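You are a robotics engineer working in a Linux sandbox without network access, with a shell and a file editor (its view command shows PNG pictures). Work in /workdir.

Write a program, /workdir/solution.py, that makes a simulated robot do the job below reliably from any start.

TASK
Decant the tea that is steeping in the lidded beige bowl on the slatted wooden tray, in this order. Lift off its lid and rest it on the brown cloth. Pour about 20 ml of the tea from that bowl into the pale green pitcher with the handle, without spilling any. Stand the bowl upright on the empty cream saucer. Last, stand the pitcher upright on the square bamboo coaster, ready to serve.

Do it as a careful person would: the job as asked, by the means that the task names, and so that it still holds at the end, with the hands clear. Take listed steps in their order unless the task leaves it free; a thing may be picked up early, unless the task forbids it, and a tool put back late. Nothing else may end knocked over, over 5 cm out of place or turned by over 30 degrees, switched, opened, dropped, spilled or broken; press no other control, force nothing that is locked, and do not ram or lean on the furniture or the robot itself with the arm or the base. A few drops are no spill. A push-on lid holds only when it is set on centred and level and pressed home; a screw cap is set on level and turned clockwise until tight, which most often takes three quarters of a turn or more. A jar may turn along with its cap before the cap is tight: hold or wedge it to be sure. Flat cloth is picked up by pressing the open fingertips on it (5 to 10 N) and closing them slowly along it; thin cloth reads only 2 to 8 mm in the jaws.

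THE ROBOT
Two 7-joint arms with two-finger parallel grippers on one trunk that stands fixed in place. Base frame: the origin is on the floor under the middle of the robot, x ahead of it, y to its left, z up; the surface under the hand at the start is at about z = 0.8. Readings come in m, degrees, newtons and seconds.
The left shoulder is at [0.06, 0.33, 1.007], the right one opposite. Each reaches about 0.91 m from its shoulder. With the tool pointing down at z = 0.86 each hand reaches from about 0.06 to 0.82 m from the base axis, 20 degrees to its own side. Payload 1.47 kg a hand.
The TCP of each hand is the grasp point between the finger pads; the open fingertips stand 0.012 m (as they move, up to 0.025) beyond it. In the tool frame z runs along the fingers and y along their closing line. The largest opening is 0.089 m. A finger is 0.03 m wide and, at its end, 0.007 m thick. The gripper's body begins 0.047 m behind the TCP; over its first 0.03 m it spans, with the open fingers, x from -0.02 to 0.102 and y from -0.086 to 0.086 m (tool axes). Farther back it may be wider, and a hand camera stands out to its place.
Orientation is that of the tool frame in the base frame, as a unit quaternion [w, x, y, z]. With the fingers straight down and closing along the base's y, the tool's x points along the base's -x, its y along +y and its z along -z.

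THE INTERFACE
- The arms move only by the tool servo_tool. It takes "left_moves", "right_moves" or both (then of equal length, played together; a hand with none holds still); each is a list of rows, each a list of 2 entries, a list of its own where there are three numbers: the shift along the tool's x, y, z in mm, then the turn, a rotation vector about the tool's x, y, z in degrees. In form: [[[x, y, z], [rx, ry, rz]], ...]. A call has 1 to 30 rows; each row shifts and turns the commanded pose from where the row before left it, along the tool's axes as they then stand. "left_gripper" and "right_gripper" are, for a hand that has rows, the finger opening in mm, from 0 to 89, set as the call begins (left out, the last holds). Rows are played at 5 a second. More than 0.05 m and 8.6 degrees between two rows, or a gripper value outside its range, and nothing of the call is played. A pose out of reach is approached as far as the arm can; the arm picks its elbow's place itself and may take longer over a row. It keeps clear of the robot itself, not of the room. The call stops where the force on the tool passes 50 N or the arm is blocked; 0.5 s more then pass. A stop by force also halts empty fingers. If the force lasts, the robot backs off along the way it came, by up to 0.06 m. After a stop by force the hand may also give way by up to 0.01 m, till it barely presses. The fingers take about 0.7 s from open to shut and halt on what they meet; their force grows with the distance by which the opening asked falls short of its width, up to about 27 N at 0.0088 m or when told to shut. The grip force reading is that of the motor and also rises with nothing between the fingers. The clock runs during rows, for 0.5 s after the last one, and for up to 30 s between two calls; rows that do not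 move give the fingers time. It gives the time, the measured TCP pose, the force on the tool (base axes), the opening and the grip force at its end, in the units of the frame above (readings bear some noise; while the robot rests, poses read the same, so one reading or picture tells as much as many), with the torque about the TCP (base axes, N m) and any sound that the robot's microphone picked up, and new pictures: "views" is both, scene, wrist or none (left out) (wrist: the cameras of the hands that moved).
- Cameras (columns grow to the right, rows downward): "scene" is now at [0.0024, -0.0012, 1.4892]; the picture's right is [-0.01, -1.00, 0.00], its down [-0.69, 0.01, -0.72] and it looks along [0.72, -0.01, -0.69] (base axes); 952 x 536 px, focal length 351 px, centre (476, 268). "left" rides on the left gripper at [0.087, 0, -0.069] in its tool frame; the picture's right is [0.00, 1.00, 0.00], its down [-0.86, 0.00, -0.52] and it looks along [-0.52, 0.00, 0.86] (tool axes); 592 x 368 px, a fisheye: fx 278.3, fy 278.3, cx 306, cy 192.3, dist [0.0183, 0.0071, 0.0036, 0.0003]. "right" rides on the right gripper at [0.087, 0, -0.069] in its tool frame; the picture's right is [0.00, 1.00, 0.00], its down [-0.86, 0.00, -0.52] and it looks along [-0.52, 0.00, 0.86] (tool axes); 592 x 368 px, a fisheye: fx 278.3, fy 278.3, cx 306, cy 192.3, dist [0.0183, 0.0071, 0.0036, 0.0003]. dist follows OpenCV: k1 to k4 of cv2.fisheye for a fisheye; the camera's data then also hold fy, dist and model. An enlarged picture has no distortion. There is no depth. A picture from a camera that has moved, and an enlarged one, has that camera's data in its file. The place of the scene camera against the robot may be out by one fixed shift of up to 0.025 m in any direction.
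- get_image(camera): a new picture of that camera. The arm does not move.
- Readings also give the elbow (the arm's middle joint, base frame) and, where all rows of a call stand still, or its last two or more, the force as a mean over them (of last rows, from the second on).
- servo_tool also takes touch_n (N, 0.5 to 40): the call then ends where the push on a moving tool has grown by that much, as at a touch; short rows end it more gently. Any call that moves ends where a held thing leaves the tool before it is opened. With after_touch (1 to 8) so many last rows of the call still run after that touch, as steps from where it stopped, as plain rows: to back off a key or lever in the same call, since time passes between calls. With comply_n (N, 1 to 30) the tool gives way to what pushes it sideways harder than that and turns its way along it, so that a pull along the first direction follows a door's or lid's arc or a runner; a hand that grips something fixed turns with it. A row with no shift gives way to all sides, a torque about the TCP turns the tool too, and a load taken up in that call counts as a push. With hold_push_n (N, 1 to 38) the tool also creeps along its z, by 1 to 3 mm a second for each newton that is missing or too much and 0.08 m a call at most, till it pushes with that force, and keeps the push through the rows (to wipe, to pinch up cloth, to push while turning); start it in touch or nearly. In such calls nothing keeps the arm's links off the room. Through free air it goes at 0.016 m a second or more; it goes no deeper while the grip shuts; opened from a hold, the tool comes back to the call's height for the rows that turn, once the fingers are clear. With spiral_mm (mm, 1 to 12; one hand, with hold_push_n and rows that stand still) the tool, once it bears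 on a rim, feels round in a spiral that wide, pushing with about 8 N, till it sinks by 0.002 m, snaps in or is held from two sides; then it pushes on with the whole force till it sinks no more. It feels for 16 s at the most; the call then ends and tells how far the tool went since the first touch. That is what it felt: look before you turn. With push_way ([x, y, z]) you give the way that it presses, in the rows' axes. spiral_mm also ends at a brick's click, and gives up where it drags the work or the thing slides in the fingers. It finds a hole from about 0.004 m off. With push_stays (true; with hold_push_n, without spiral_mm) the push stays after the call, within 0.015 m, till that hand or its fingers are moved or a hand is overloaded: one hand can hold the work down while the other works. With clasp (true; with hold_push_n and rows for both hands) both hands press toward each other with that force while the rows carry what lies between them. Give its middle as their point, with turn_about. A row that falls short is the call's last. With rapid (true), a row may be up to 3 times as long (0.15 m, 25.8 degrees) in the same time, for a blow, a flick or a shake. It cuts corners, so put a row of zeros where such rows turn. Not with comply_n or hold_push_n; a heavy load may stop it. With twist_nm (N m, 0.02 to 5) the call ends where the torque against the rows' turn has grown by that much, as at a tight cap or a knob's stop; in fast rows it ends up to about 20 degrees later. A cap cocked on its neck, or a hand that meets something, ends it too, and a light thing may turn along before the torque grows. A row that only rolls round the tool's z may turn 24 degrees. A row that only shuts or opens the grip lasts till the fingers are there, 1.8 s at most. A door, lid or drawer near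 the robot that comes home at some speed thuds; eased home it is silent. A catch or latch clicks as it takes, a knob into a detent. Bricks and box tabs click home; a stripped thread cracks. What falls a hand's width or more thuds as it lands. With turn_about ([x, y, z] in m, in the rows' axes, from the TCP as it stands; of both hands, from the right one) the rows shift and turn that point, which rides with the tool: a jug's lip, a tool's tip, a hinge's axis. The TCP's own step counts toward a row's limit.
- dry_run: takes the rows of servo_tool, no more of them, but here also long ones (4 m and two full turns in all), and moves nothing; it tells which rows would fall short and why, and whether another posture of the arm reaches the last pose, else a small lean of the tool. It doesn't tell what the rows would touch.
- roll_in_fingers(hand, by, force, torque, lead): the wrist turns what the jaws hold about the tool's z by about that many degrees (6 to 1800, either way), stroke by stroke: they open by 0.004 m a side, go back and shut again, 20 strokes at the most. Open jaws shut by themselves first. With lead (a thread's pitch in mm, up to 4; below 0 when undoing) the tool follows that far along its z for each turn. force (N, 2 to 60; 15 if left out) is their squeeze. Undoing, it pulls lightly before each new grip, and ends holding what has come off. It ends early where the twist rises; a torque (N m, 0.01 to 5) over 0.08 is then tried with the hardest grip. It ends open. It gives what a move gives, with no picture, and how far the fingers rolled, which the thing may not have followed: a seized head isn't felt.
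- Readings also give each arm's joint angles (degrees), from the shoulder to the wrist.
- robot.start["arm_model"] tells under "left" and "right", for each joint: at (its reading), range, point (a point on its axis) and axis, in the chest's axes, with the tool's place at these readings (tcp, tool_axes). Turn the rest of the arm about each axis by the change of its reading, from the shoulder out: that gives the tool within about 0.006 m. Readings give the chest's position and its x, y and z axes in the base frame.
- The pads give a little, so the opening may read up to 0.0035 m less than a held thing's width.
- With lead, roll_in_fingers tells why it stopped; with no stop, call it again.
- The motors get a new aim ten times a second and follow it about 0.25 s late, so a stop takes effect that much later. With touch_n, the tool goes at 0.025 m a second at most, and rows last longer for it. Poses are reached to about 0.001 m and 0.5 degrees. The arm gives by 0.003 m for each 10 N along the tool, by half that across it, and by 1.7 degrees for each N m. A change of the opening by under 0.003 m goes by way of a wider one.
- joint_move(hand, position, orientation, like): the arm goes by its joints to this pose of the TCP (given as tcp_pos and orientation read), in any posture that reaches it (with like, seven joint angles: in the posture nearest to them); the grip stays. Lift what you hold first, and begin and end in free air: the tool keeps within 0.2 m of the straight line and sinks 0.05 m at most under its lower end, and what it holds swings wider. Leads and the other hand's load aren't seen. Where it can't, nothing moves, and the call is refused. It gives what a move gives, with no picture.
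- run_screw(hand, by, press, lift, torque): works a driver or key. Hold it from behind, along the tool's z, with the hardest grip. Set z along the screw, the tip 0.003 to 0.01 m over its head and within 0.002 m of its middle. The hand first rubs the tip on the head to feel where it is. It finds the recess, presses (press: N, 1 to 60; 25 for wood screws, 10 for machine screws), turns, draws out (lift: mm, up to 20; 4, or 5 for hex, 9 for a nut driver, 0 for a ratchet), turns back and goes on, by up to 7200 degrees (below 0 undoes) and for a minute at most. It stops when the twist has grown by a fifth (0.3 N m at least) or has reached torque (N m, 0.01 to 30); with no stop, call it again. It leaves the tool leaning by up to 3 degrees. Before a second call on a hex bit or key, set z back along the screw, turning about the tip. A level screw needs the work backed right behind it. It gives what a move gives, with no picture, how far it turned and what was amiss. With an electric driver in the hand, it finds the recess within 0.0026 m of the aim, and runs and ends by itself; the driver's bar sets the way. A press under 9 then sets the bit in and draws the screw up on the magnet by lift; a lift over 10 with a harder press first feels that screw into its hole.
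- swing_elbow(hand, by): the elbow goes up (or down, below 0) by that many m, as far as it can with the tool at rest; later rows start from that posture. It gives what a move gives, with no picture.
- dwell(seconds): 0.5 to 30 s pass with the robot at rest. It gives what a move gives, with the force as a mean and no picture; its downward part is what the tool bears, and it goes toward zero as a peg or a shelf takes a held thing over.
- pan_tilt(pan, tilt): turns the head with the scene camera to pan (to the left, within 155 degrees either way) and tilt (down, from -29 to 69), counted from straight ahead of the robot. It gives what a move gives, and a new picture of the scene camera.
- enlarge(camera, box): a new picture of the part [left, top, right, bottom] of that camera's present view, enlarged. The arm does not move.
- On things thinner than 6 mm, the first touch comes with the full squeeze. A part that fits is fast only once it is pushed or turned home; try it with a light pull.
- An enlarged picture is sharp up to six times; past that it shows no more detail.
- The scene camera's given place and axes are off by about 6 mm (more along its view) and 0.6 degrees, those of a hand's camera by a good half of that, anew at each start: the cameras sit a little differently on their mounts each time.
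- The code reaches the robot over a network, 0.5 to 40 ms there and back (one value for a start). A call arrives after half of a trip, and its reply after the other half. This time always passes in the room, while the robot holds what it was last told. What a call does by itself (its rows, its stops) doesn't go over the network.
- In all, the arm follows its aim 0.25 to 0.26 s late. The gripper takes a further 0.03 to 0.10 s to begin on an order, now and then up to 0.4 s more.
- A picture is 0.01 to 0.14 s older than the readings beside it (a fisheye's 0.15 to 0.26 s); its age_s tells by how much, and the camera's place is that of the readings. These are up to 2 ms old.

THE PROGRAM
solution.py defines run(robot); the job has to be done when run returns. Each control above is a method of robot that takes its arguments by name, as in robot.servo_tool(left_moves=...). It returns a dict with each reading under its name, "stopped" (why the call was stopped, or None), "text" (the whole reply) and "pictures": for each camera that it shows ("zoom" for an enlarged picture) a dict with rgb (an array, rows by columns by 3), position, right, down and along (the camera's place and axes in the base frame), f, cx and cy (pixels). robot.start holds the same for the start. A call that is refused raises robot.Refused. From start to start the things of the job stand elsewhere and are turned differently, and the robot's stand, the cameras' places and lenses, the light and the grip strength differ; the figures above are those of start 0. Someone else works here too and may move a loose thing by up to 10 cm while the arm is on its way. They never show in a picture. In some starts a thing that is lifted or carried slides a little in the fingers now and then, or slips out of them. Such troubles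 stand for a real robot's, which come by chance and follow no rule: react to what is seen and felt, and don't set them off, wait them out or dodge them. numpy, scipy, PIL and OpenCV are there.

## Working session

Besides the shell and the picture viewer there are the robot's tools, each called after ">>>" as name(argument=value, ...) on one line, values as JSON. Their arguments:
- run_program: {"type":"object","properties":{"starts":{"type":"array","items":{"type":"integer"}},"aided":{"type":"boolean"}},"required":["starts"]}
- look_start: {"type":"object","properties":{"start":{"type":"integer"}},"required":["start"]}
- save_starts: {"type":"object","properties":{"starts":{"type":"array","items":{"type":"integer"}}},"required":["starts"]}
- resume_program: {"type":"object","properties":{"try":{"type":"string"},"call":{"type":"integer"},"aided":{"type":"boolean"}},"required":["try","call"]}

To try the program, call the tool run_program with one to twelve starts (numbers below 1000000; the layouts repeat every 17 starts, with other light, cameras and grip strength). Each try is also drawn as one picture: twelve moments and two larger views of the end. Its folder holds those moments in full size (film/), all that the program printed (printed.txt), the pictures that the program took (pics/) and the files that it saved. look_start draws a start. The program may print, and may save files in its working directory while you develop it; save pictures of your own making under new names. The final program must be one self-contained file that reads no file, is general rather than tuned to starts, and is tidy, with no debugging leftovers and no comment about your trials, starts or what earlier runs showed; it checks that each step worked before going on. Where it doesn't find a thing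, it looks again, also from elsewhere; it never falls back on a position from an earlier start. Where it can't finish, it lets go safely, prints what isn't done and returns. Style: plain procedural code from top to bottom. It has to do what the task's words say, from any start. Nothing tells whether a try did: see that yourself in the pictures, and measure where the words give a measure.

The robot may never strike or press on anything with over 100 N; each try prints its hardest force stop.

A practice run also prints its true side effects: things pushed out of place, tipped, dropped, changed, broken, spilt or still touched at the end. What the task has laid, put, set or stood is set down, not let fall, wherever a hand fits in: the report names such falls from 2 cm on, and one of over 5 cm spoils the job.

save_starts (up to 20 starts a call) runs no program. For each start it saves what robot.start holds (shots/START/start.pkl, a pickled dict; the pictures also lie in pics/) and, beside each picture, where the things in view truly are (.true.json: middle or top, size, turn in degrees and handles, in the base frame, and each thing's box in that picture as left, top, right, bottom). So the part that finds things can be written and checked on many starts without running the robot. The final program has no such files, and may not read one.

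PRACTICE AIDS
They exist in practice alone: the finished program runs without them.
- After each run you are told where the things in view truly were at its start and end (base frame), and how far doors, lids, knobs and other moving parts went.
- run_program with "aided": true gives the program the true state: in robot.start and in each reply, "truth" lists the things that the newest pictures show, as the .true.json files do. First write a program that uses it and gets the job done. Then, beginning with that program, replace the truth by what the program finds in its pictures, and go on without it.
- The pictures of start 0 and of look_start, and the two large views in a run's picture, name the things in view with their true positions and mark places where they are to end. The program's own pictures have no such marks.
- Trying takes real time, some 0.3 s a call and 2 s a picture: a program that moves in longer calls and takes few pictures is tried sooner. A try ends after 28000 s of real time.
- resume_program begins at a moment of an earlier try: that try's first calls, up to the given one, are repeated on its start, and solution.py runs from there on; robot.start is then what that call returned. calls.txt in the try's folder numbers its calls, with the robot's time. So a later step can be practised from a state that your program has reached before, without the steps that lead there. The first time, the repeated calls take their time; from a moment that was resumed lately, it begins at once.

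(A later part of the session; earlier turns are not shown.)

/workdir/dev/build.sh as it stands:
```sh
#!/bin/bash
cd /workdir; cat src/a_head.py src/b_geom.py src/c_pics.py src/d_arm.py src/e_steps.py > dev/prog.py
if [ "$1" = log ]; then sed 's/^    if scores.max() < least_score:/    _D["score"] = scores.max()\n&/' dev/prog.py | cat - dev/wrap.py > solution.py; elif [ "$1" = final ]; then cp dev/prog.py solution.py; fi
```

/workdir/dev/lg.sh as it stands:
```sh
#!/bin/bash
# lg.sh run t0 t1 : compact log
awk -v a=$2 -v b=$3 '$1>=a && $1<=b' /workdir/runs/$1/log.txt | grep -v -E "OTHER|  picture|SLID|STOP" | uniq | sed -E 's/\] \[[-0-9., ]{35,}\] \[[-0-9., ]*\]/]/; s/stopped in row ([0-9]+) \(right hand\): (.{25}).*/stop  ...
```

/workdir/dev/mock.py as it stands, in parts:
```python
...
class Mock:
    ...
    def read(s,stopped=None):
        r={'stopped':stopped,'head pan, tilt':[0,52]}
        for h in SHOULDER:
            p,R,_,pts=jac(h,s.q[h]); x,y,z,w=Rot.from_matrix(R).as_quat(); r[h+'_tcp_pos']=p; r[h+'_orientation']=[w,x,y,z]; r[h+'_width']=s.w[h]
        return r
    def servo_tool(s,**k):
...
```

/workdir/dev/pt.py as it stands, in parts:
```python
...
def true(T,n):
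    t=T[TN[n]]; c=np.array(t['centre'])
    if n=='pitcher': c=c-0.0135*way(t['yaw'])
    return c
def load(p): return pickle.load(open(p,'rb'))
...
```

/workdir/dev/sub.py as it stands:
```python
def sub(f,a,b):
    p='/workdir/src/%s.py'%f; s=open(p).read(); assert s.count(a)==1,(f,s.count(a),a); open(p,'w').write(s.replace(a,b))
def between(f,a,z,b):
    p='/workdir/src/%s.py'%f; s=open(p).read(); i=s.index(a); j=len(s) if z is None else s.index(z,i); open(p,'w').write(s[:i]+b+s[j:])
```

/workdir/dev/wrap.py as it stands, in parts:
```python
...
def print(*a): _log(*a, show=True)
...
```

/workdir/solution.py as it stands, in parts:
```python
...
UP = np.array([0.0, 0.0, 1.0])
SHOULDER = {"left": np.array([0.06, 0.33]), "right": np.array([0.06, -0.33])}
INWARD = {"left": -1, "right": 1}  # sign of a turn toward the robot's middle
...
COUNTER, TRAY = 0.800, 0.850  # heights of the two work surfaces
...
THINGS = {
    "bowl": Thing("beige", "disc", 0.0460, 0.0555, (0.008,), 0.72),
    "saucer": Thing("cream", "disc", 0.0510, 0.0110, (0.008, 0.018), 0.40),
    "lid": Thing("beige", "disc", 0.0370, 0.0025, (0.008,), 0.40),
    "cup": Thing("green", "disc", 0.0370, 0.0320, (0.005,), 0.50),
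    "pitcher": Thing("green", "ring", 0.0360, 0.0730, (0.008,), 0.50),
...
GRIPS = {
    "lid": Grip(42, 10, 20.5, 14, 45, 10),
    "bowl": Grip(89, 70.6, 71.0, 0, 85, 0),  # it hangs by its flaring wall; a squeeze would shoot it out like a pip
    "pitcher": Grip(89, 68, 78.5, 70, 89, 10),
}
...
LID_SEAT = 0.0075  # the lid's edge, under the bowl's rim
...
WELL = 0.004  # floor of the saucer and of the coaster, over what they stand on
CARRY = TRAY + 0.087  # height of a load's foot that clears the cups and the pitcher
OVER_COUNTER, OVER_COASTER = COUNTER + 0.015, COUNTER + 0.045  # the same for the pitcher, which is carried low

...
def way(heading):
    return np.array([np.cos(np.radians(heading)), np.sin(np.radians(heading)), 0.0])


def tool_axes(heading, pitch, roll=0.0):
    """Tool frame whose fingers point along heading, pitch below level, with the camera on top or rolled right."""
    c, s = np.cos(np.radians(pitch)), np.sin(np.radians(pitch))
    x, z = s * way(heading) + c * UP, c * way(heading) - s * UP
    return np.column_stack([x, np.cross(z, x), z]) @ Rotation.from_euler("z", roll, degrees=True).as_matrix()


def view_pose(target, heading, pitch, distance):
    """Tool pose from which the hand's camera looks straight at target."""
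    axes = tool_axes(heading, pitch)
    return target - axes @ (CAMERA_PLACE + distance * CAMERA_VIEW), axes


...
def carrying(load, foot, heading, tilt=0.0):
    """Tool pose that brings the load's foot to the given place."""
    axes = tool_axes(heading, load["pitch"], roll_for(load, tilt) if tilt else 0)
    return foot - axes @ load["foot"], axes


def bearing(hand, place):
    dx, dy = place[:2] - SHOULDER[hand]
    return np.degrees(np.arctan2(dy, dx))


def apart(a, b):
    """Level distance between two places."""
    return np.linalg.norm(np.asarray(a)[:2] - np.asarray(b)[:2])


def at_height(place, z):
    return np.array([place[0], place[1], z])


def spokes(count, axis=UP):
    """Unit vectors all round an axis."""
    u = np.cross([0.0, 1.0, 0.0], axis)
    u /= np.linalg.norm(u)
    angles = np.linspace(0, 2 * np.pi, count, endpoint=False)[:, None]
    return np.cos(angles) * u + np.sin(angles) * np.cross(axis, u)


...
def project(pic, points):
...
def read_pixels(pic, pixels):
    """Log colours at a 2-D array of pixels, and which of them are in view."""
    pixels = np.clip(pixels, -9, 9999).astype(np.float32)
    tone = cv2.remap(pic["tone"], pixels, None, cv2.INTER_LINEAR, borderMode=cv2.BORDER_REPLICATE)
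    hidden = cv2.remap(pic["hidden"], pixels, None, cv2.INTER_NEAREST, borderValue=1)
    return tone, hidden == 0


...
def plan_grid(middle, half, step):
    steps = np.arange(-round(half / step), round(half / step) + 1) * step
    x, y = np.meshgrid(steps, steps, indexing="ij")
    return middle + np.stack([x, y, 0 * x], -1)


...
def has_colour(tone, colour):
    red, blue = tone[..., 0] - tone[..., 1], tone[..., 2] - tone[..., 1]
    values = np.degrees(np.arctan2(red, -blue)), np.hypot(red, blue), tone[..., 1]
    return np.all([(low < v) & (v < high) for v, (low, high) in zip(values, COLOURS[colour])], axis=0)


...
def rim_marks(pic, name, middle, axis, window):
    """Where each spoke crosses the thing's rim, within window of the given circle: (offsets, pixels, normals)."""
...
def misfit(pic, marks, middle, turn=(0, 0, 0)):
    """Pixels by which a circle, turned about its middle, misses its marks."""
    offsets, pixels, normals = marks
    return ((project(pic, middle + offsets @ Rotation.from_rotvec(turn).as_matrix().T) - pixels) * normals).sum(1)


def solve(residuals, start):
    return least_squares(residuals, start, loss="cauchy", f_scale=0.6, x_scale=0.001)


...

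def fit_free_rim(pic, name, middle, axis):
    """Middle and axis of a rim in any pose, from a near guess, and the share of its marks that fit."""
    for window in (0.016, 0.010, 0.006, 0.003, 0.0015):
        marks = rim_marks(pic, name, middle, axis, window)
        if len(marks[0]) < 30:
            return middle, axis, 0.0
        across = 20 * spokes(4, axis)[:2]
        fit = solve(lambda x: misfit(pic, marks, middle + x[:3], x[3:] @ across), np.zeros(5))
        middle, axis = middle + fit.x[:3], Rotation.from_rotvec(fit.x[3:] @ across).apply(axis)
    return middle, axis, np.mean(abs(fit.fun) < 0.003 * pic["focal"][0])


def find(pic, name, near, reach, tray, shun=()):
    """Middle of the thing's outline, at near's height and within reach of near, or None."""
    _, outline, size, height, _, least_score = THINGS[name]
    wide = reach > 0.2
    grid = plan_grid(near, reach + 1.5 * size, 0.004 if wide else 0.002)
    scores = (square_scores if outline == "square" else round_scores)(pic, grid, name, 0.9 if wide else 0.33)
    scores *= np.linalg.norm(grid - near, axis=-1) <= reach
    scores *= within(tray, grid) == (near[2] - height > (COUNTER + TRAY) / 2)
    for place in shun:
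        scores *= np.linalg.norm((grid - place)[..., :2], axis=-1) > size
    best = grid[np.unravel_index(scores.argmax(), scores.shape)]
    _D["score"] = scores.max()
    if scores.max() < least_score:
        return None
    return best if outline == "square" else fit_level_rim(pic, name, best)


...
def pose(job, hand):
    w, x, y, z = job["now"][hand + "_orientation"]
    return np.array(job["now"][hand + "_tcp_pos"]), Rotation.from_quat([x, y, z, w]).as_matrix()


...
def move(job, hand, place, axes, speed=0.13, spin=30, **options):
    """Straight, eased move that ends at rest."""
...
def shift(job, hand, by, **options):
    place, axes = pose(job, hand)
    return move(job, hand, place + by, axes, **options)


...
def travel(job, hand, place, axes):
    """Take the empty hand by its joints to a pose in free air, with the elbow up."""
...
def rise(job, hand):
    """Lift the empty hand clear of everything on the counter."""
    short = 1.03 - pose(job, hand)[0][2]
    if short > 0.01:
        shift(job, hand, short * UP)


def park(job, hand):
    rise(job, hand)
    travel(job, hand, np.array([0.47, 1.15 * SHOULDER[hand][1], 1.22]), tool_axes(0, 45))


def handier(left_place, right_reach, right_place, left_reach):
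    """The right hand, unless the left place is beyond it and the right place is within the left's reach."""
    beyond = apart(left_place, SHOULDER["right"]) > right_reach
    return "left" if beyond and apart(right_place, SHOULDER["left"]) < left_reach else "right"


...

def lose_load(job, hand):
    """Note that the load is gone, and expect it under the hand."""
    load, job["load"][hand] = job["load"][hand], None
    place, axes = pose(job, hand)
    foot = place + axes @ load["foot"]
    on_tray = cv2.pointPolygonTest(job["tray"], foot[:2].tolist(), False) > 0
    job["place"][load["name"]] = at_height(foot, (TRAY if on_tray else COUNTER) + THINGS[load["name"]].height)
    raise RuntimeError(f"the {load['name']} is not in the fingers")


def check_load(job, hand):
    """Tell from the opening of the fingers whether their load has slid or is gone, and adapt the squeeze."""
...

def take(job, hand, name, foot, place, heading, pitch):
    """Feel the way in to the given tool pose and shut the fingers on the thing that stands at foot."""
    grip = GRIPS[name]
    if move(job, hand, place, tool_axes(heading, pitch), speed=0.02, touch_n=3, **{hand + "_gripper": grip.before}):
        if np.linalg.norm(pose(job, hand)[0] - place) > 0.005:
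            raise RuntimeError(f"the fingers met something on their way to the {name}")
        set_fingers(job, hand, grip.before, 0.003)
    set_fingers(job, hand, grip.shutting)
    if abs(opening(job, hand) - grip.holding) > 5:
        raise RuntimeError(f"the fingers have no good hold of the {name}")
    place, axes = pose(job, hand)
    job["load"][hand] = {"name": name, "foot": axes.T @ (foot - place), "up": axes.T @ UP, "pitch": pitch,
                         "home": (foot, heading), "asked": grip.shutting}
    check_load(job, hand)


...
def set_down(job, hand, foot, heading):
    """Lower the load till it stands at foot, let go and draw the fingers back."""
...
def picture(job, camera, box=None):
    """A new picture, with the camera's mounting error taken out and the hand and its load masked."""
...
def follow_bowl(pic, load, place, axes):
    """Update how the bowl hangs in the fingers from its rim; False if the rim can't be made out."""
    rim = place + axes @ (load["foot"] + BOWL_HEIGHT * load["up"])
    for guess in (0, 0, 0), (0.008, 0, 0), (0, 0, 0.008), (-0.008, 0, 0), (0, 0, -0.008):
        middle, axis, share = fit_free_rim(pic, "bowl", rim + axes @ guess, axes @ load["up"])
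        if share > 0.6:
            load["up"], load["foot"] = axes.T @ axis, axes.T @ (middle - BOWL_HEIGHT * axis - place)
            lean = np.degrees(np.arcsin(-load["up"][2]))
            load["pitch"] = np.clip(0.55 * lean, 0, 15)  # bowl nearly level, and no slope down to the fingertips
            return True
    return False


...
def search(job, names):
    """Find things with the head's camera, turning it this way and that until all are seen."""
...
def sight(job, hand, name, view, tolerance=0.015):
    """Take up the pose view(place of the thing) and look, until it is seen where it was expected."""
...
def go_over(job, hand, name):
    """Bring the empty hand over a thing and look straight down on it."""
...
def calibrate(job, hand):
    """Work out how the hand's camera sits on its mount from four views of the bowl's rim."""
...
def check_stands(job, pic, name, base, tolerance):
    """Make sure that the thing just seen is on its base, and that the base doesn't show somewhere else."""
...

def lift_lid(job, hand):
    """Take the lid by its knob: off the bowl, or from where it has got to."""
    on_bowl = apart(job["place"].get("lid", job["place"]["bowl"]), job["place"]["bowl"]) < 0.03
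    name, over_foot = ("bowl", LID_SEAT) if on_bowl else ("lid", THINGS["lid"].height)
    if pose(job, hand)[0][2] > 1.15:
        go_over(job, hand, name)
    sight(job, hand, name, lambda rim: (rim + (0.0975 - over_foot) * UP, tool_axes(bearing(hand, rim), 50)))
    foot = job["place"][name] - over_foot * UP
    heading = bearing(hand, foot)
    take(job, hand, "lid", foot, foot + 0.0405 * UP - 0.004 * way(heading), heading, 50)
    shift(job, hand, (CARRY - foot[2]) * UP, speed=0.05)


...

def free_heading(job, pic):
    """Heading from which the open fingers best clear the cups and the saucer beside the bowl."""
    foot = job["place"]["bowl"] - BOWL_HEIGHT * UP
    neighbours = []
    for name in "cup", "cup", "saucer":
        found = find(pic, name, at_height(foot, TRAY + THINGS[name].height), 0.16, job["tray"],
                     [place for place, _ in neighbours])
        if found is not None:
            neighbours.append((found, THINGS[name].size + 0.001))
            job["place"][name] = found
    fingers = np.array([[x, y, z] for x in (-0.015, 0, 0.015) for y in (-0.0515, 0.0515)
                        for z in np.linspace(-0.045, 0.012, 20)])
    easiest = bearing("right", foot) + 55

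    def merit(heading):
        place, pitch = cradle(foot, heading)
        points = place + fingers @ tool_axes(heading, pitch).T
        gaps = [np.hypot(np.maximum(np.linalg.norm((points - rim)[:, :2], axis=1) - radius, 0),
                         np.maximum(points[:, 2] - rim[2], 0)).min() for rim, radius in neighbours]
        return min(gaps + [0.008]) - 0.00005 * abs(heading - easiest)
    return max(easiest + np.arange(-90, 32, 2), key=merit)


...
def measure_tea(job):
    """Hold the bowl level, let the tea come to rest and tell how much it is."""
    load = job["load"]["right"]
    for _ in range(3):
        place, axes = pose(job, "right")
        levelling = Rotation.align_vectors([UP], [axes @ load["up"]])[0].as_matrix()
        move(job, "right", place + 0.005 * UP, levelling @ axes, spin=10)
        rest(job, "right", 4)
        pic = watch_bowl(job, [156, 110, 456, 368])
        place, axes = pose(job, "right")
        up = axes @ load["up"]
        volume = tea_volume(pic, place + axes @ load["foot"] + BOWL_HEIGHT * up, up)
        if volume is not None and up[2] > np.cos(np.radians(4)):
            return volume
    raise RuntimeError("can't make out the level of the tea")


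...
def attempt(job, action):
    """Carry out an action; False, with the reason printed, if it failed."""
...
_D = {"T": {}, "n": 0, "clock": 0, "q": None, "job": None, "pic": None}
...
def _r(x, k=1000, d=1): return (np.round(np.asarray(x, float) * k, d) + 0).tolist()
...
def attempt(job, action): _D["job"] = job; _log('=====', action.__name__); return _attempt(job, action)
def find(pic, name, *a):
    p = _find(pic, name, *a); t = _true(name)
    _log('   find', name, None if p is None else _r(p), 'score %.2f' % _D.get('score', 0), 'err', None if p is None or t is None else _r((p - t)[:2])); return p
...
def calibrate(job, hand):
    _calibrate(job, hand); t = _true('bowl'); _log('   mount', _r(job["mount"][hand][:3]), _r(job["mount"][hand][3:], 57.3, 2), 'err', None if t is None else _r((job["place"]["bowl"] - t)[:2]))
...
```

View /workdir/dev/m.png

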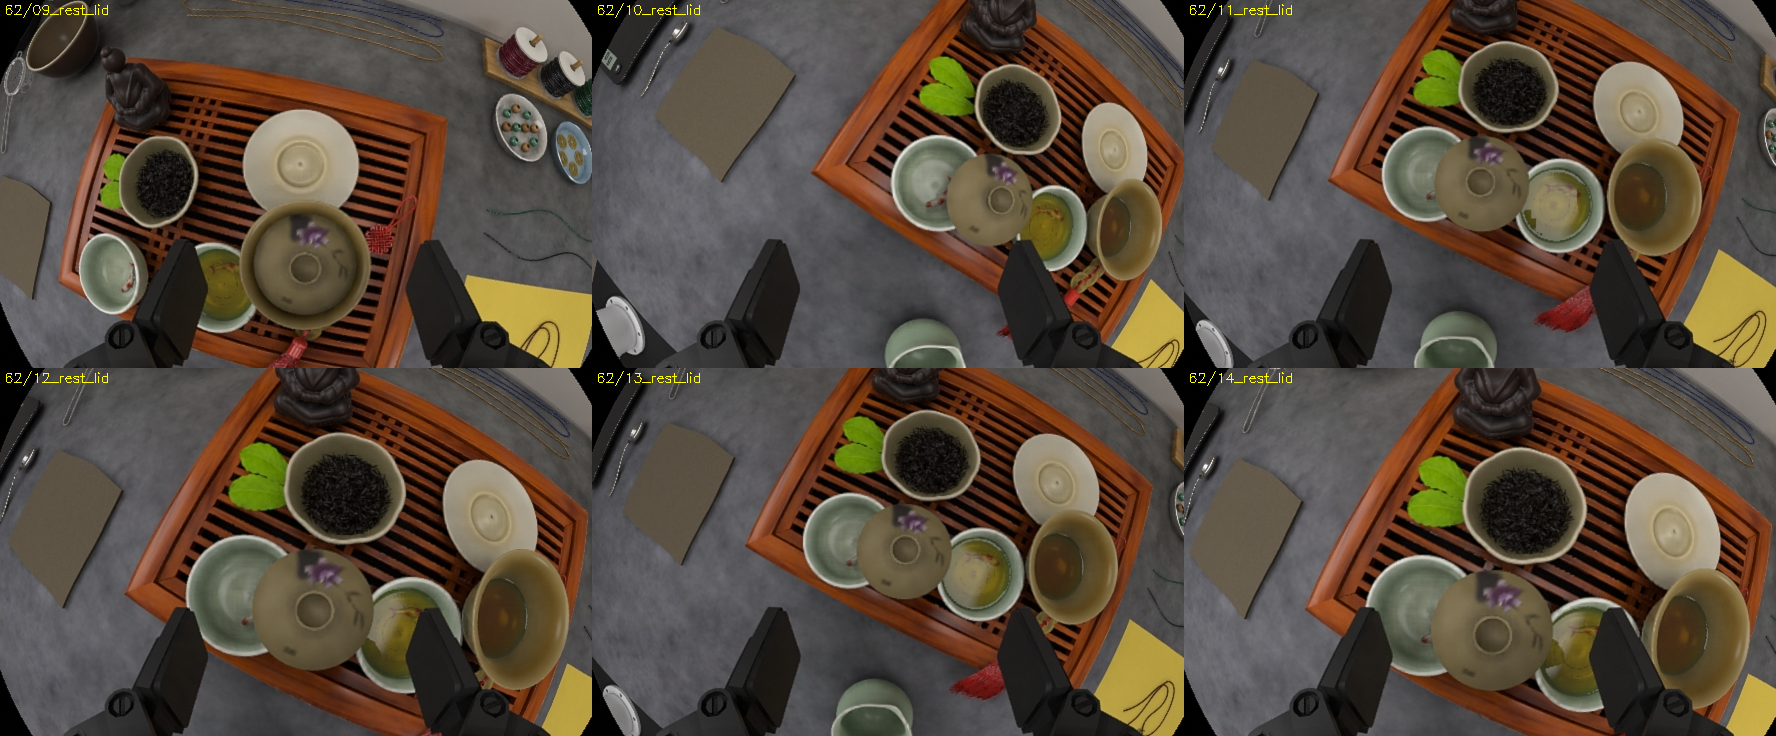

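```bash
cd /workdir; for r in 022_start55 022_start56 035_start62 039_start56; do echo == $r; cat runs/$r/printed.txt | head -12; grep -m3 -n "now at lid" runs/$r/log.txt; done; dev/lg.sh 044_start60 60 175 | cut -c1-140 | grep -E "tea|follow|=====" | head -40
```

```text
== 022_start55
41 STOP rest_lid/sight stopped in row 14 (right hand): the held thing left the tool; the commanded pose is now the measured one
41 SLID lid [-21.0, 0.0, 25.0] [-65.0, 57.0, 71.0] 32
41 rest_lid: the lid is not in the fingers
65 rest_lid: the fingers have no good hold of the lid
92 rest_lid: the fingers have no good hold of the lid
118 rest_lid: the fingers have no good hold of the lid
128 Not done: lid on the cloth, tea in the pitcher, bowl on the saucer, pitcher on the coaster.
44:42.2      now at lid [0.583, -0.018, 0.883] 32
== 022_start56
40 rest_lid: the lid is not in the fingers
64 STOP rest_lid/sight stopped in row 9 (right hand): the held thing left the tool; the commanded pose is now the measured one
64 SLID lid [-20.0, 1.0, 26.0] [-63.0, 69.0, 53.0] 55
64 rest_lid: the lid is not in the fingers
85 rest_lid: can't get a steady view of the lid
107 MOVED lid [0.634, -0.111, 0.9] [0.637, -0.114, 0.9] 36
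107 rest_lid: the fingers met something on their way to the lid
115 Not done: lid on the cloth, tea in the pitcher, bowl on the saucer, pitcher on the coaster.
39:41.4      now at lid [0.676, -0.177, 0.909] 9
63:64.7      now at lid [0.634, -0.111, 0.9] 55
== 035_start62
38 STOP rest_lid/lift_lid/shift stopped in row 8 (right hand): the held thing left the tool; the commanded pose is now the measured one
38 rest_lid: the lid is not in the fingers
60 rest_lid: the lid is not in the fingers
146 SLID bowl [5.0, -1.0, 12.0] [10.0, -1.0, 14.0] 32
151 Poured 18 ml.
221 The tea is decanted and ready to serve.
40:39.0      now at lid [0.676, -0.177, 0.909] 8
59:60.6      now at lid [0.674, -0.174, 0.909] 5
86:94.9      now at lid [0.564, 0.285, 0.816] 0
== 039_start56
38 STOP rest_lid/lift_lid/shift stopped in row 8 (right hand): the held thing left the tool; the commanded pose is now the measured one
38 rest_lid: the lid is not in the fingers
97 MOVED saucer [0.756, -0.152, 0.857] [0.758, -0.122, 0.857] 0
138 Poured 22 ml.
211 The tea is decanted and ready to serve.
40:39.3      now at lid [0.675, -0.175, 0.909] 7
67:74.8      now at lid [0.565, 0.283, 0.816] 0
60.6 pour_tea/lift_bowl/go_over/rise/shift r [572, 194.8, 1029.3] 0.0449 0.1  
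61.9 pour_tea/lift_bowl/go_over/travel r [685.3, -234.6, 1050.8] 0.0449 0.0  
63.5 pour_tea/lift_bowl/go_over/sight r [685.5, -232, 1050.5] 0.0449 0.0  
67.9 pour_tea/lift_bowl r [699.4, -303.1, 967.4] 0.0449 0.1  
69.8 pour_tea/lift_bowl/sight r [699.4, -301.8, 907.2] 0.0449 0.1  
75.1 pour_tea/lift_bowl/take r [720.3, -239, 873.5] 0.0888 0.0  
76.6 pour_tea/lift_bowl/take/set_fingers r [720.3, -239.1, 873.5] 0.0709 0.1  
79.5 pour_tea/lift_bowl r [720, -239.6, 917] 0.071 0.6   | [10, 0, 10] 12 -90.0
79.5    follow True [-16.8, 0.1, 21.8] tilt 11.9 side 0.9 fwd -24.7 err [0, -0.9, -1]
82.0 pour_tea/lift_bowl r [719.7, -243.4, 959.3] 0.071 1.0   | [9, 0, 10] 12 -90.0
86.5 pour_tea r [334.9, -315.3, 960.9] 0.071 1.1   | [9, 1, 11] 11 -79.0
89.0 pour_tea/measure_tea/measure_tea r [335.7, -315.3, 966.1] 0.071 0.9   | [9, 1, 10] 1 -80.0
90.3 pour_tea/measure_tea/measure_tea/rest r [335.7, -315.3, 966.1] 0.071 0.5   | [9, 1, 10] 1 -80.0
90.3    follow True [-17, 0.7, 22] tilt 0.9 side 0.2 fwd -24.6 err [0.1, 0, -0.7]
90.3    tea 35.0
93.0 pour_tea/sight r [327.2, -308.1, 929.2] 0.071 0.9   | [9, 0, 10] 26 -91.0
93.0    follow True [-17.1, 0.1, 22.7] tilt 27.2 side 1.0 fwd -25.3 err [-0.4, 0, -1.5]
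94.9 pour_tea/sight r [362.6, -274.7, 924.5] 0.071 1.2   | [9, 0, 10] 30 -94.0
94.9    follow True [-16.9, -0.1, 22.9] tilt 32.1 side 1.3 fwd -25.2 err [-0.1, 0.4, -1.5]
97.8 pour_tea/tip_bowl r [363.1, -274.8, 918] 0.071 0.7   | [9, 0, 10] 36 -98.0
97.8    follow True [-16.9, 0.4, 23.1] tilt 37.3 side 0.7 fwd -25.4 err [0.3, 0.2, -0.7]
101.0 pour_tea/tip_bowl r [363.7, -272, 924.6] 0.071 0.8   | [9, 0, 10] 44 -103.0
101.0    follow True [-17.1, 0.8, 23.8] tilt 44.7 side 0.1 fwd -26.4 err [-0.5, 0.7, -1.4]
103.8 pour_tea/tip_bowl r [366, -269.5, 930.3] 0.071 1.1   | [8, 0, 9] 48 -105.0
103.8    follow True [-17.1, 0.8, 24.1] tilt 48.9 side 0.1 fwd -26.9 err [0.1, 1.1, -1.5]
106.1 pour_tea/tip_bowl r [368.2, -269.3, 933.2] 0.071 0.8   | [9, 0, 10] 51 -107.0
109.0 pour_tea/tip_bowl/rest r [368.2, -269.3, 933.1] 0.071 0.7   | [9, 0, 10] 51 -107.0
109.0    follow True [-16.8, 0.6, 23.9] tilt 51.4 side 0.1 fwd -26.9 err [-0.4, 0.1, -1.7]
112.0 pour_tea/tip_bowl r [362.4, -274.1, 924.3] 0.071 0.6   | [9, 0, 10] 31 -95.0
113.2 pour_tea/tip_bowl/rest r [362.4, -274.1, 924.3] 0.071 1.6   | [9, 0, 10] 31 -95.0
116.1 pour_tea r [331.8, -316.9, 962.4] 0.071 0.7   | [9, 0, 10] 10 -80.0
118.8 pour_tea/measure_tea/measure_tea r [331.9, -317.3, 967.4] 0.071 1.0   | [8, 0, 10] 3 -80.0
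120.1 pour_tea/measure_tea/measure_tea/rest r [331.9, -317.4, 967.4] 0.071 0.9   | [9, 0, 9] 3 -80.0
120.1    follow True [-17.3, 0.6, 22] tilt 2.7 side 0.1 fwd -24.6 err [0.3, -0.1, -1.2]
120.1    tea 18.25
122.7 pour_tea/sight r [323.6, -311.5, 929.4] 0.071 0.9   | [9, 0, 10] 26 -91.0
122.7    follow True [-17, 0, 22.3] tilt 26.8 side 0.8 fwd -24.9 err [0, 0.4, -1]
124.8 pour_tea/sight r [362.3, -275.3, 923.8] 0.071 1.1   | [9, 0, 10] 31 -95.0
124.8    follow True [-17, 0.2, 22.6] tilt 32.3 side 1.3 fwd -25.0 err [-0.1, 0.5, -1.4]
127.7 pour_tea/tip_bowl r [362.6, -273.8, 918.7] 0.071 0.2   | [9, 0, 10] 36 -98.0
```

```bash
cd /workdir; cat dev/sub.py; cat dev/pk.py; cat dev/exp10.py | head -40; python - <<'E'
import pickle,numpy as np
z=pickle.load(open('runs/044_start62/10_rest_lid.pkl','rb'))
print(z['job']['tray'].round(3).tolist())
for k,t in z['truth'].items(): print(k,t)
E
python - <<'E'
import json,glob
for f in glob.glob('/workdir/shots/0/pics/*scene.true.json'):
    for t in json.load(open(f)): print({k:v for k,v in t.items() if k!='box'})
E
```

```text
def sub(f,a,b):
    p='/workdir/src/%s.py'%f; s=open(p).read(); assert s.count(a)==1,(f,s.count(a),a); open(p,'w').write(s.replace(a,b))
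def between(f,a,z,b):
    p='/workdir/src/%s.py'%f; s=open(p).read(); i=s.index(a); j=len(s) if z is None else s.index(z,i); open(p,'w').write(s[:i]+b+s[j:])
import sys,pickle,cv2,numpy as np,os
cols,w=int(sys.argv[1]),int(sys.argv[2]); ims=[]
for f in sys.argv[3:]:
    im=pickle.load(open(f,'rb'))['rgb']; im=cv2.resize(im,(w,int(w*im.shape[0]/im.shape[1])),interpolation=cv2.INTER_AREA)
    h=int(w*368/592); s=min(1,h/im.shape[0]); im=cv2.resize(im,None,fx=s,fy=s,interpolation=cv2.INTER_AREA); c=np.zeros((h,w,3),np.uint8); c[:im.shape[0],:im.shape[1]]=im[:h,:w]
    cv2.putText(c,os.path.basename(f)[:-4],(4,14),0,0.5,(255,255,0),1); ims.append(c)
while len(ims)%cols: ims.append(ims[0]*0)
cv2.imwrite('/workdir/dev/m.png',np.vstack([np.hstack(ims[i:i+cols]) for i in range(0,len(ims),cols)])[:,:,::-1])

H, O, PITCH, W = 0.0225, 0.013, 27, 70.6
CASES = [(12, 54), (12, 30), (12, 0), (12, 54), (0, 48), (12, 44), (27, 0), (20, 56)]
def run(robot):
    job = {"robot": robot, "now": robot.start, "place": {}, "load": {"right": None, "left": None}}
    T = lambda n="gaiwan bowl": [t for t in job["now"]["truth"] if t["name"] == n][0]
    def state():
        p, R = pose(job, "right"); t = T()
        return np.r_[R.T @ (t["centre"] - p) * 1000, t["tilt"], opening(job, "right"), job["now"]["right_gripper_force"]]
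    fmt = lambda s: "(%.0f %.0f %.0f t%.0f w%.1f f%.0f)" % tuple(s)
    p0, R0 = pose(job, "right"); hd = np.degrees(np.arctan2(R0[1, 2], R0[0, 2]))
    out = []
    def go(p, R, tag, **k):
        try: touched = move(job, "right", p, R, **k)
        except RuntimeError as e: out.append(str(e)[:50]); touched = None
        if tag: out.append(tag + fmt(state()) + ("T" if touched else ""))
    for pitch, roll in CASES:
        foot = at_height(T()["centre"], TRAY)
        p = foot + H * UP - O * way(hd); R = tool_axes(hd, PITCH)
        go(p + 0.006 * UP, R, "", speed=0.03, right_gripper=89)
        go(p, R, "", speed=0.02, touch_n=2)
        set_fingers(job, "right", W); out.append("z%.1f" % (pose(job, "right")[0][2] * 1000) + fmt(state()))
        go(p + 0.05 * UP, tool_axes(hd, pitch), "", speed=0.03)
        go(p + 0.095 * UP, tool_axes(hd, pitch), "up", speed=0.05)
        go(p + 0.095 * UP, tool_axes(hd, pitch, roll), "roll", spin=15)
        set_fingers(job, "right", opening(job, "right") + 9.6); out.append("OPEN" + fmt(state()))
        set_fingers(job, "right", W); s = state(); out.append("shut" + fmt(s))
        if s[0] > -30:
            go(p + 0.095 * UP, tool_axes(hd, pitch), "back", spin=15)
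            go(p + 0.03 * UP, R, "", speed=0.05)
            go(p + 0.006 * UP, R, "down", speed=0.01, touch_n=2)
            set_fingers(job, "right", opening(job, "right") + 3.5); set_fingers(job, "right", 85); out.append("rel" + fmt(state()))
        print(pitch, roll, *out); out.clear()
        if s[0] < -30: return
[[0.8389999866485596, -0.009999999776482582], [0.8339999914169312, 0.08500000089406967], [0.5640000104904175, 0.08500000089406967], [0.5540000200271606, 0.07999999821186066], [0.5339999794960022, 0.05999999865889549], [0.5239999890327454, -0.004999999888241291], [0.5239999890327454, -0.08500000089406967], [0.5289999842643738, -0.15000000596046448], [0.5490000247955322, -0.26499998569488525], [0.5590000152587891, -0.2849999964237213], [0.7639999985694885, -0.2849999964237213], [0.8389999866485596, -0.2800000011920929]]
gaiwan lid {'name': 'gaiwan lid', 'centre': [0.623, -0.047, 0.894], 'size': [0.074, 0.074, 0.023], 'yaw': -79.0, 'tilt': 0, 'foot_top_z': [0.883, 0.906], 'handles': [[0.623, -0.047, 0.902]]}
tea cloth {'name': 'tea cloth', 'centre': [0.563, 0.282, 0.803], 'corners': [[0.642, 0.363, 0.803], [0.485, 0.371, 0.804], [0.479, 0.204, 0.803], [0.637, 0.196, 0.803]], 'top_z': 0.806}
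gaiwan bowl {'name': 'gaiwan bowl', 'centre': [0.674, -0.177, 0.878], 'size': [0.092, 0.092, 0.057], 'yaw': -90.0, 'tilt': 0, 'foot_top_z': [0.85, 0.906]}
tea pitcher {'name': 'tea pitcher', 'centre': [0.444, -0.098, 0.837], 'size': [0.109, 0.08, 0.074], 'yaw': 175.0, 'tilt': 0, 'foot_top_z': [0.8, 0.874]}
gaiwan saucer {'name': 'gaiwan saucer', 'centre': [0.756, -0.153, 0.857], 'size': [0.103, 0.103, 0.014], 'yaw': -90.0, 'tilt': 0, 'foot_top_z': [0.85, 0.864]}
bamboo coaster {'name': 'bamboo coaster', 'centre': [0.326, -0.238, 0.804], 'size': [0.085, 0.085, 0.008], 'yaw': 73.0, 'tilt': 0, 'foot_top_z': [0.8, 0.808]}Traceback (most recent call last):
  File "<stdin>", line 3, in <module>
AttributeError: 'str' object has no attribute 'items'
```

```bash
cd /workdir; cat > /tmp/e.py <<'E'
exec(open('/workdir/dev/sub.py').read())
sub('b_geom','''def view_pose(target''','''def tipping(up):
    """Rotation that tips the vertical over to up."""
    return Rotation.align_vectors([up], [UP])[0].as_matrix()


def view_pose(target''')
between('c_pics','def fit_free_rim','def find(','''def fit_free_rim(pics, name, middle, axis, windows=(0.016, 0.010, 0.006, 0.003, 0.0015)):
    """Middle and axis of a rim in any pose, from a near guess, and the share of its marks that fit."""
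    for window in windows:
        views = [(pic, rim_marks(pic, name, middle, axis, window)) for pic in pics]
        if sum(len(marks[0]) for _, marks in views) < 30:
            return middle, axis, 0.0
        across = 20 * spokes(4, axis)[:2]
        fit = solve(lambda x: np.concatenate([misfit(*view, middle + x[:3], x[3:] @ across) for view in views]),
                    np.zeros(5))
        middle, axis = middle + fit.x[:3], Rotation.from_rotvec(fit.x[3:] @ across).apply(axis)
    return middle, axis, np.mean(abs(fit.fun) < 0.003 * pics[0]["focal"][0])


def find_fallen_lid(pics, near):
    """Middle and axis of the lid's edge at any height and tilt, from views of several sides, or None."""
    colour, _, radius = THINGS["lid"][:3]

    def tones(points):
        return np.array([read_pixels(pic, project(pic, points))[0] for pic in pics])

    def scores(middles, axis):
        inside, outside = (tones(middles[:, None] + (radius + side) * spokes(24, axis)) for side in (-0.003, 0.003))
        return (np.clip(abs(inside - outside).sum(-1) / 0.4, 0, 1) * has_colour(inside, colour)).mean((0, 2))

    middles = np.vstack([plan_grid(at_height(near, z), 0.13, 0.004).reshape(-1, 3)
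                         for z in np.arange(COUNTER, TRAY + 0.07, 0.007)])
    covered = np.concatenate([has_colour(tones(part[:, None] + 0.65 * radius * spokes(8)), colour).mean((0, 2))
                              for part in np.array_split(middles, 4)])
    middles = middles[np.argsort(-covered)[:6000]]
    axes = [np.cos(np.radians(tilt)) * UP + np.sin(np.radians(tilt)) * spoke
            for tilt in (0, 14, 28, 42) for spoke in spokes(max(tilt * 3 // 7, 1))]
    guesses = [(middles[scores(middles, axis).argmax()], axis) for axis in axes]
    fits = [fit_free_rim(pics, "lid", *guess, (0.005, 0.003, 0.0015))[:2] for guess in guesses]
    marks = [scores(middle[None], axis)[0] for middle, axis in fits]
    return fits[np.argmax(marks)] if max(marks) > 0.5 else None


''')
sub('d_arm','fit_free_rim(pic, "bowl", rim','fit_free_rim([pic], "bowl", rim')
sub('e_steps','fit_free_rim(pic, "bowl"','fit_free_rim([pic], "bowl"')
sub('e_steps','''        levelling = Rotation.align_vectors([UP], [axes @ load["up"]])[0].as_matrix()
        move(job, "right", place + 0.005 * UP, levelling @ axes, spin=10)''','''        move(job, "right", place + 0.005 * UP, tipping(axes @ load["up"]).T @ axes, spin=10)''')
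sub('d_arm','''def take(job, hand, name, foot, place, heading, pitch):
    """Feel the way in to the given tool pose and shut the fingers on the thing that stands at foot."""
    grip = GRIPS[name]
    if move(job, hand, place, tool_axes(heading, pitch), speed=0.02, touch_n=3, **{hand + "_gripper": grip.before}):''','''def take(job, hand, name, foot, place, heading, pitch, up=UP):
    """Feel the way in to the given tool pose and shut the fingers on the thing at foot, whose axis is up."""
    grip, axes = GRIPS[name], tipping(up) @ tool_axes(heading, pitch)
    if move(job, hand, place, axes, speed=0.02, touch_n=3, **{hand + "_gripper": grip.before}):''')
sub('d_arm','"up": axes.T @ UP,','"up": axes.T @ up,')
between('e_steps','def lift_lid','def free_heading','''def survey_lid(job, hand):
    """Middle and axis of the edge of a lid that has got away."""
    for _ in range(2):
        target = at_height(job["place"]["lid"], TRAY + 0.03)
        rise(job, hand)
        travel(job, hand, *view_pose(target, bearing(hand, target), 58, 0.22))
        pics = [picture(job, hand)]
        for turn in -25, 45:
            move(job, hand, *view_pose(target, bearing(hand, target) + INWARD[hand] * turn, 35, 0.22))
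            pics.append(picture(job, hand))
        found = find_fallen_lid(pics, target)
        if found:
            job["place"]["lid"] = found[0]
            return found
        park(job, hand)
        search(job, ["lid"])
    raise RuntimeError("can't make out how the lid lies")


def lift_lid(job, hand):
    """Take the lid by its knob, off the bowl or from wherever it has come to lie, and lift it a little."""
    if "lid" in job["place"]:
        edge, up = survey_lid(job, hand)
        foot = edge - THINGS["lid"].height * up
    else:
        if pose(job, hand)[0][2] > 1.15:
            go_over(job, hand, "bowl")
        sight(job, hand, "bowl", lambda rim: (rim + 0.09 * UP, tool_axes(bearing(hand, rim), 50)))
        foot, up = job["place"]["bowl"] - LID_SEAT * UP, UP
    heading = bearing(hand, foot)
    pitch = 50 + np.clip(np.degrees(np.arcsin(-up @ way(heading))), 0, 20)  # keeps the wrist up
    place = foot + tipping(up) @ (0.0405 * UP - 0.004 * way(heading))
    move(job, hand, place + 0.04 * up, tipping(up) @ tool_axes(heading, pitch), **{hand + "_gripper": 42})
    take(job, hand, "lid", foot, place, heading, pitch, up)
    move(job, hand, *carrying(job["load"][hand], at_height(foot, max(foot[2] + 0.022, OVER_CUPS)), heading), speed=0.05)


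def carry_lid_off_tray(job, hand):
    """Bring the lid past the cups to the front of the tray, so that it is never over them."""
    load = job["load"][hand]
    place, axes = pose(job, hand)
    foot, heading = place + axes @ load["foot"], load["home"][1]
    back = way(bearing("right", foot))
    steps = [step for step in np.arange(0, 0.3, 0.01) if over_tray(job, foot - step * back)]
    if steps:
        move(job, hand, *carrying(load, foot - (steps[-1] + 0.03) * back, heading))


def rest_lid(job):
    hand = handier(job["place"]["cloth"], 0.81, job["place"]["bowl"], 0.80)
    if hand == "left":
        park(job, "right")
    if not job["mount"][hand].any():
        calibrate(job, hand)
    lift_lid(job, hand)
    carry_lid_off_tray(job, hand)

    def facing(cloth):
        """A near cloth is met from the side, so that the wrist never stands straight."""
        return bearing(hand, cloth) + INWARD[hand] * np.interp(apart(cloth, SHOULDER[hand]), (0.6, 0.72), (35, 0))

    sight(job, hand, "cloth", lambda cloth: carrying(
        job["load"][hand], at_height(cloth - 0.09 * way(facing(cloth)), OVER_CUPS), facing(cloth)), 0.03)
    cloth = job["place"]["cloth"]
    heading = facing(cloth)
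    spot = cloth - np.clip(apart(cloth, SHOULDER[hand]) - 0.82, 0, 0.04) * way(heading)
    set_down(job, hand, spot, heading)

    pic = sight(job, hand, "lid", lambda lid: view_pose(lid, heading, 50, 0.24))
    check_stands(job, pic, "lid", "cloth", 0.05)
    if hand == "left":
        park(job, hand)


''')
sub('d_arm','''def lose_load(job, hand):''','''def over_tray(job, place):
    return cv2.pointPolygonTest(job["tray"], place[:2].tolist(), False) > 0


def lose_load(job, hand):''')
sub('d_arm','''    on_tray = cv2.pointPolygonTest(job["tray"], foot[:2].tolist(), False) > 0
    job["place"][load["name"]] = at_height(foot, (TRAY if on_tray else COUNTER) + THINGS[load["name"]].height)''','''    ground = TRAY if over_tray(job, foot) else COUNTER
    job["place"][load["name"]] = at_height(foot, ground + THINGS[load["name"]].height)''')
sub('a_head','''CARRY = TRAY + 0.087  # height of a load's foot that clears the cups and the pitcher
OVER_COUNTER, OVER_COASTER = COUNTER + 0.015, COUNTER + 0.045  # the same for the pitcher, which is carried low''','''# Heights at which a load's foot is carried: the bowl's, the lid's and the pitcher's.
CARRY, OVER_CUPS, OVER_COUNTER, OVER_COASTER = TRAY + 0.087, TRAY + 0.042, COUNTER + 0.015, COUNTER + 0.045''')
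E
python /tmp/e.py
cat > dev/exp12.py <<'E'

# ---- experiment: lid drops at given distances along its way
DROPS = [0.06, 0.09, 0.12, 0.15, 0.18, 0.30, 0.55]
_S = {"at": None, "gone": 0}
_servo0 = servo
def servo(job, hand, rows, **o):
    load = job["load"][hand]
    if load and load["name"] == "lid" and _S["at"] is not None and not o:
        d = _S["gone"] + np.cumsum([np.linalg.norm(r[0]) / 1000 for r in rows])
        if d[-1] > _S["at"]:
            k = max(int(np.argmax(d > _S["at"])) - 1, 0); _S["at"] = None
            if k: job["now"] = job["robot"].servo_tool(**{hand + "_moves": rows[:k]})
            job["now"] = job["robot"].servo_tool(**{hand + "_moves": rows[k:k + 3], hand + "_gripper": 31})
            job["now"] = job["robot"].servo_tool(**{hand + "_moves": [[[0, 0, 0], [0, 0, 0]]] * 2, hand + "_gripper": 10})
            check_load(job, hand)
        _S["gone"] = d[-1]
    return _servo0(job, hand, rows, **o)
_ffl = find_fallen_lid
def find_fallen_lid(pics, near):
    t0 = time.process_time(); f = _ffl(pics, near); t = _D["T"]["gaiwan lid"]
    print("fallen", t["centre"], t["tilt"], None if f is None else ("tilt %.0f" % np.degrees(np.arccos(f[1][2])), _r(f[0] + 0.009 * f[1] - t["centre"])), "%.1f s" % (time.process_time() - t0))
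    return f
def put_back(job):
    hand = "right"
    lift_lid(job, hand); load = job["load"][hand]; rim = job["place"]["bowl"]; hd = bearing(hand, rim)
    shift(job, hand, 0.05 * UP)
    move(job, hand, *carrying(load, rim + 0.04 * UP, hd)); set_down(job, hand, rim - LID_SEAT * UP, hd); del job["place"]["lid"]
def _run(robot):
    job = {"robot": robot, "now": robot.start, "place": {}, "tray": None, "grey": {},
           "mount": {camera: np.zeros(6) for camera in ("scene", "left", "right")}, "load": {"right": None, "left": None}}
    attempt(job, look_round)
    for i, at in enumerate(DROPS):
        _S.update(at=at, gone=0); print("DROP", at)
        for _ in range(3):
            if attempt(job, rest_lid): break
            attempt(job, let_go) or attempt(job, let_go)
        else: return
        if i < len(DROPS) - 1 and not attempt(job, put_back): return
    attempt(job, let_go)
E
dev/build.sh log; cat dev/exp12.py >> solution.py; python -m py_compile solution.py
```

```text
(no output)
```

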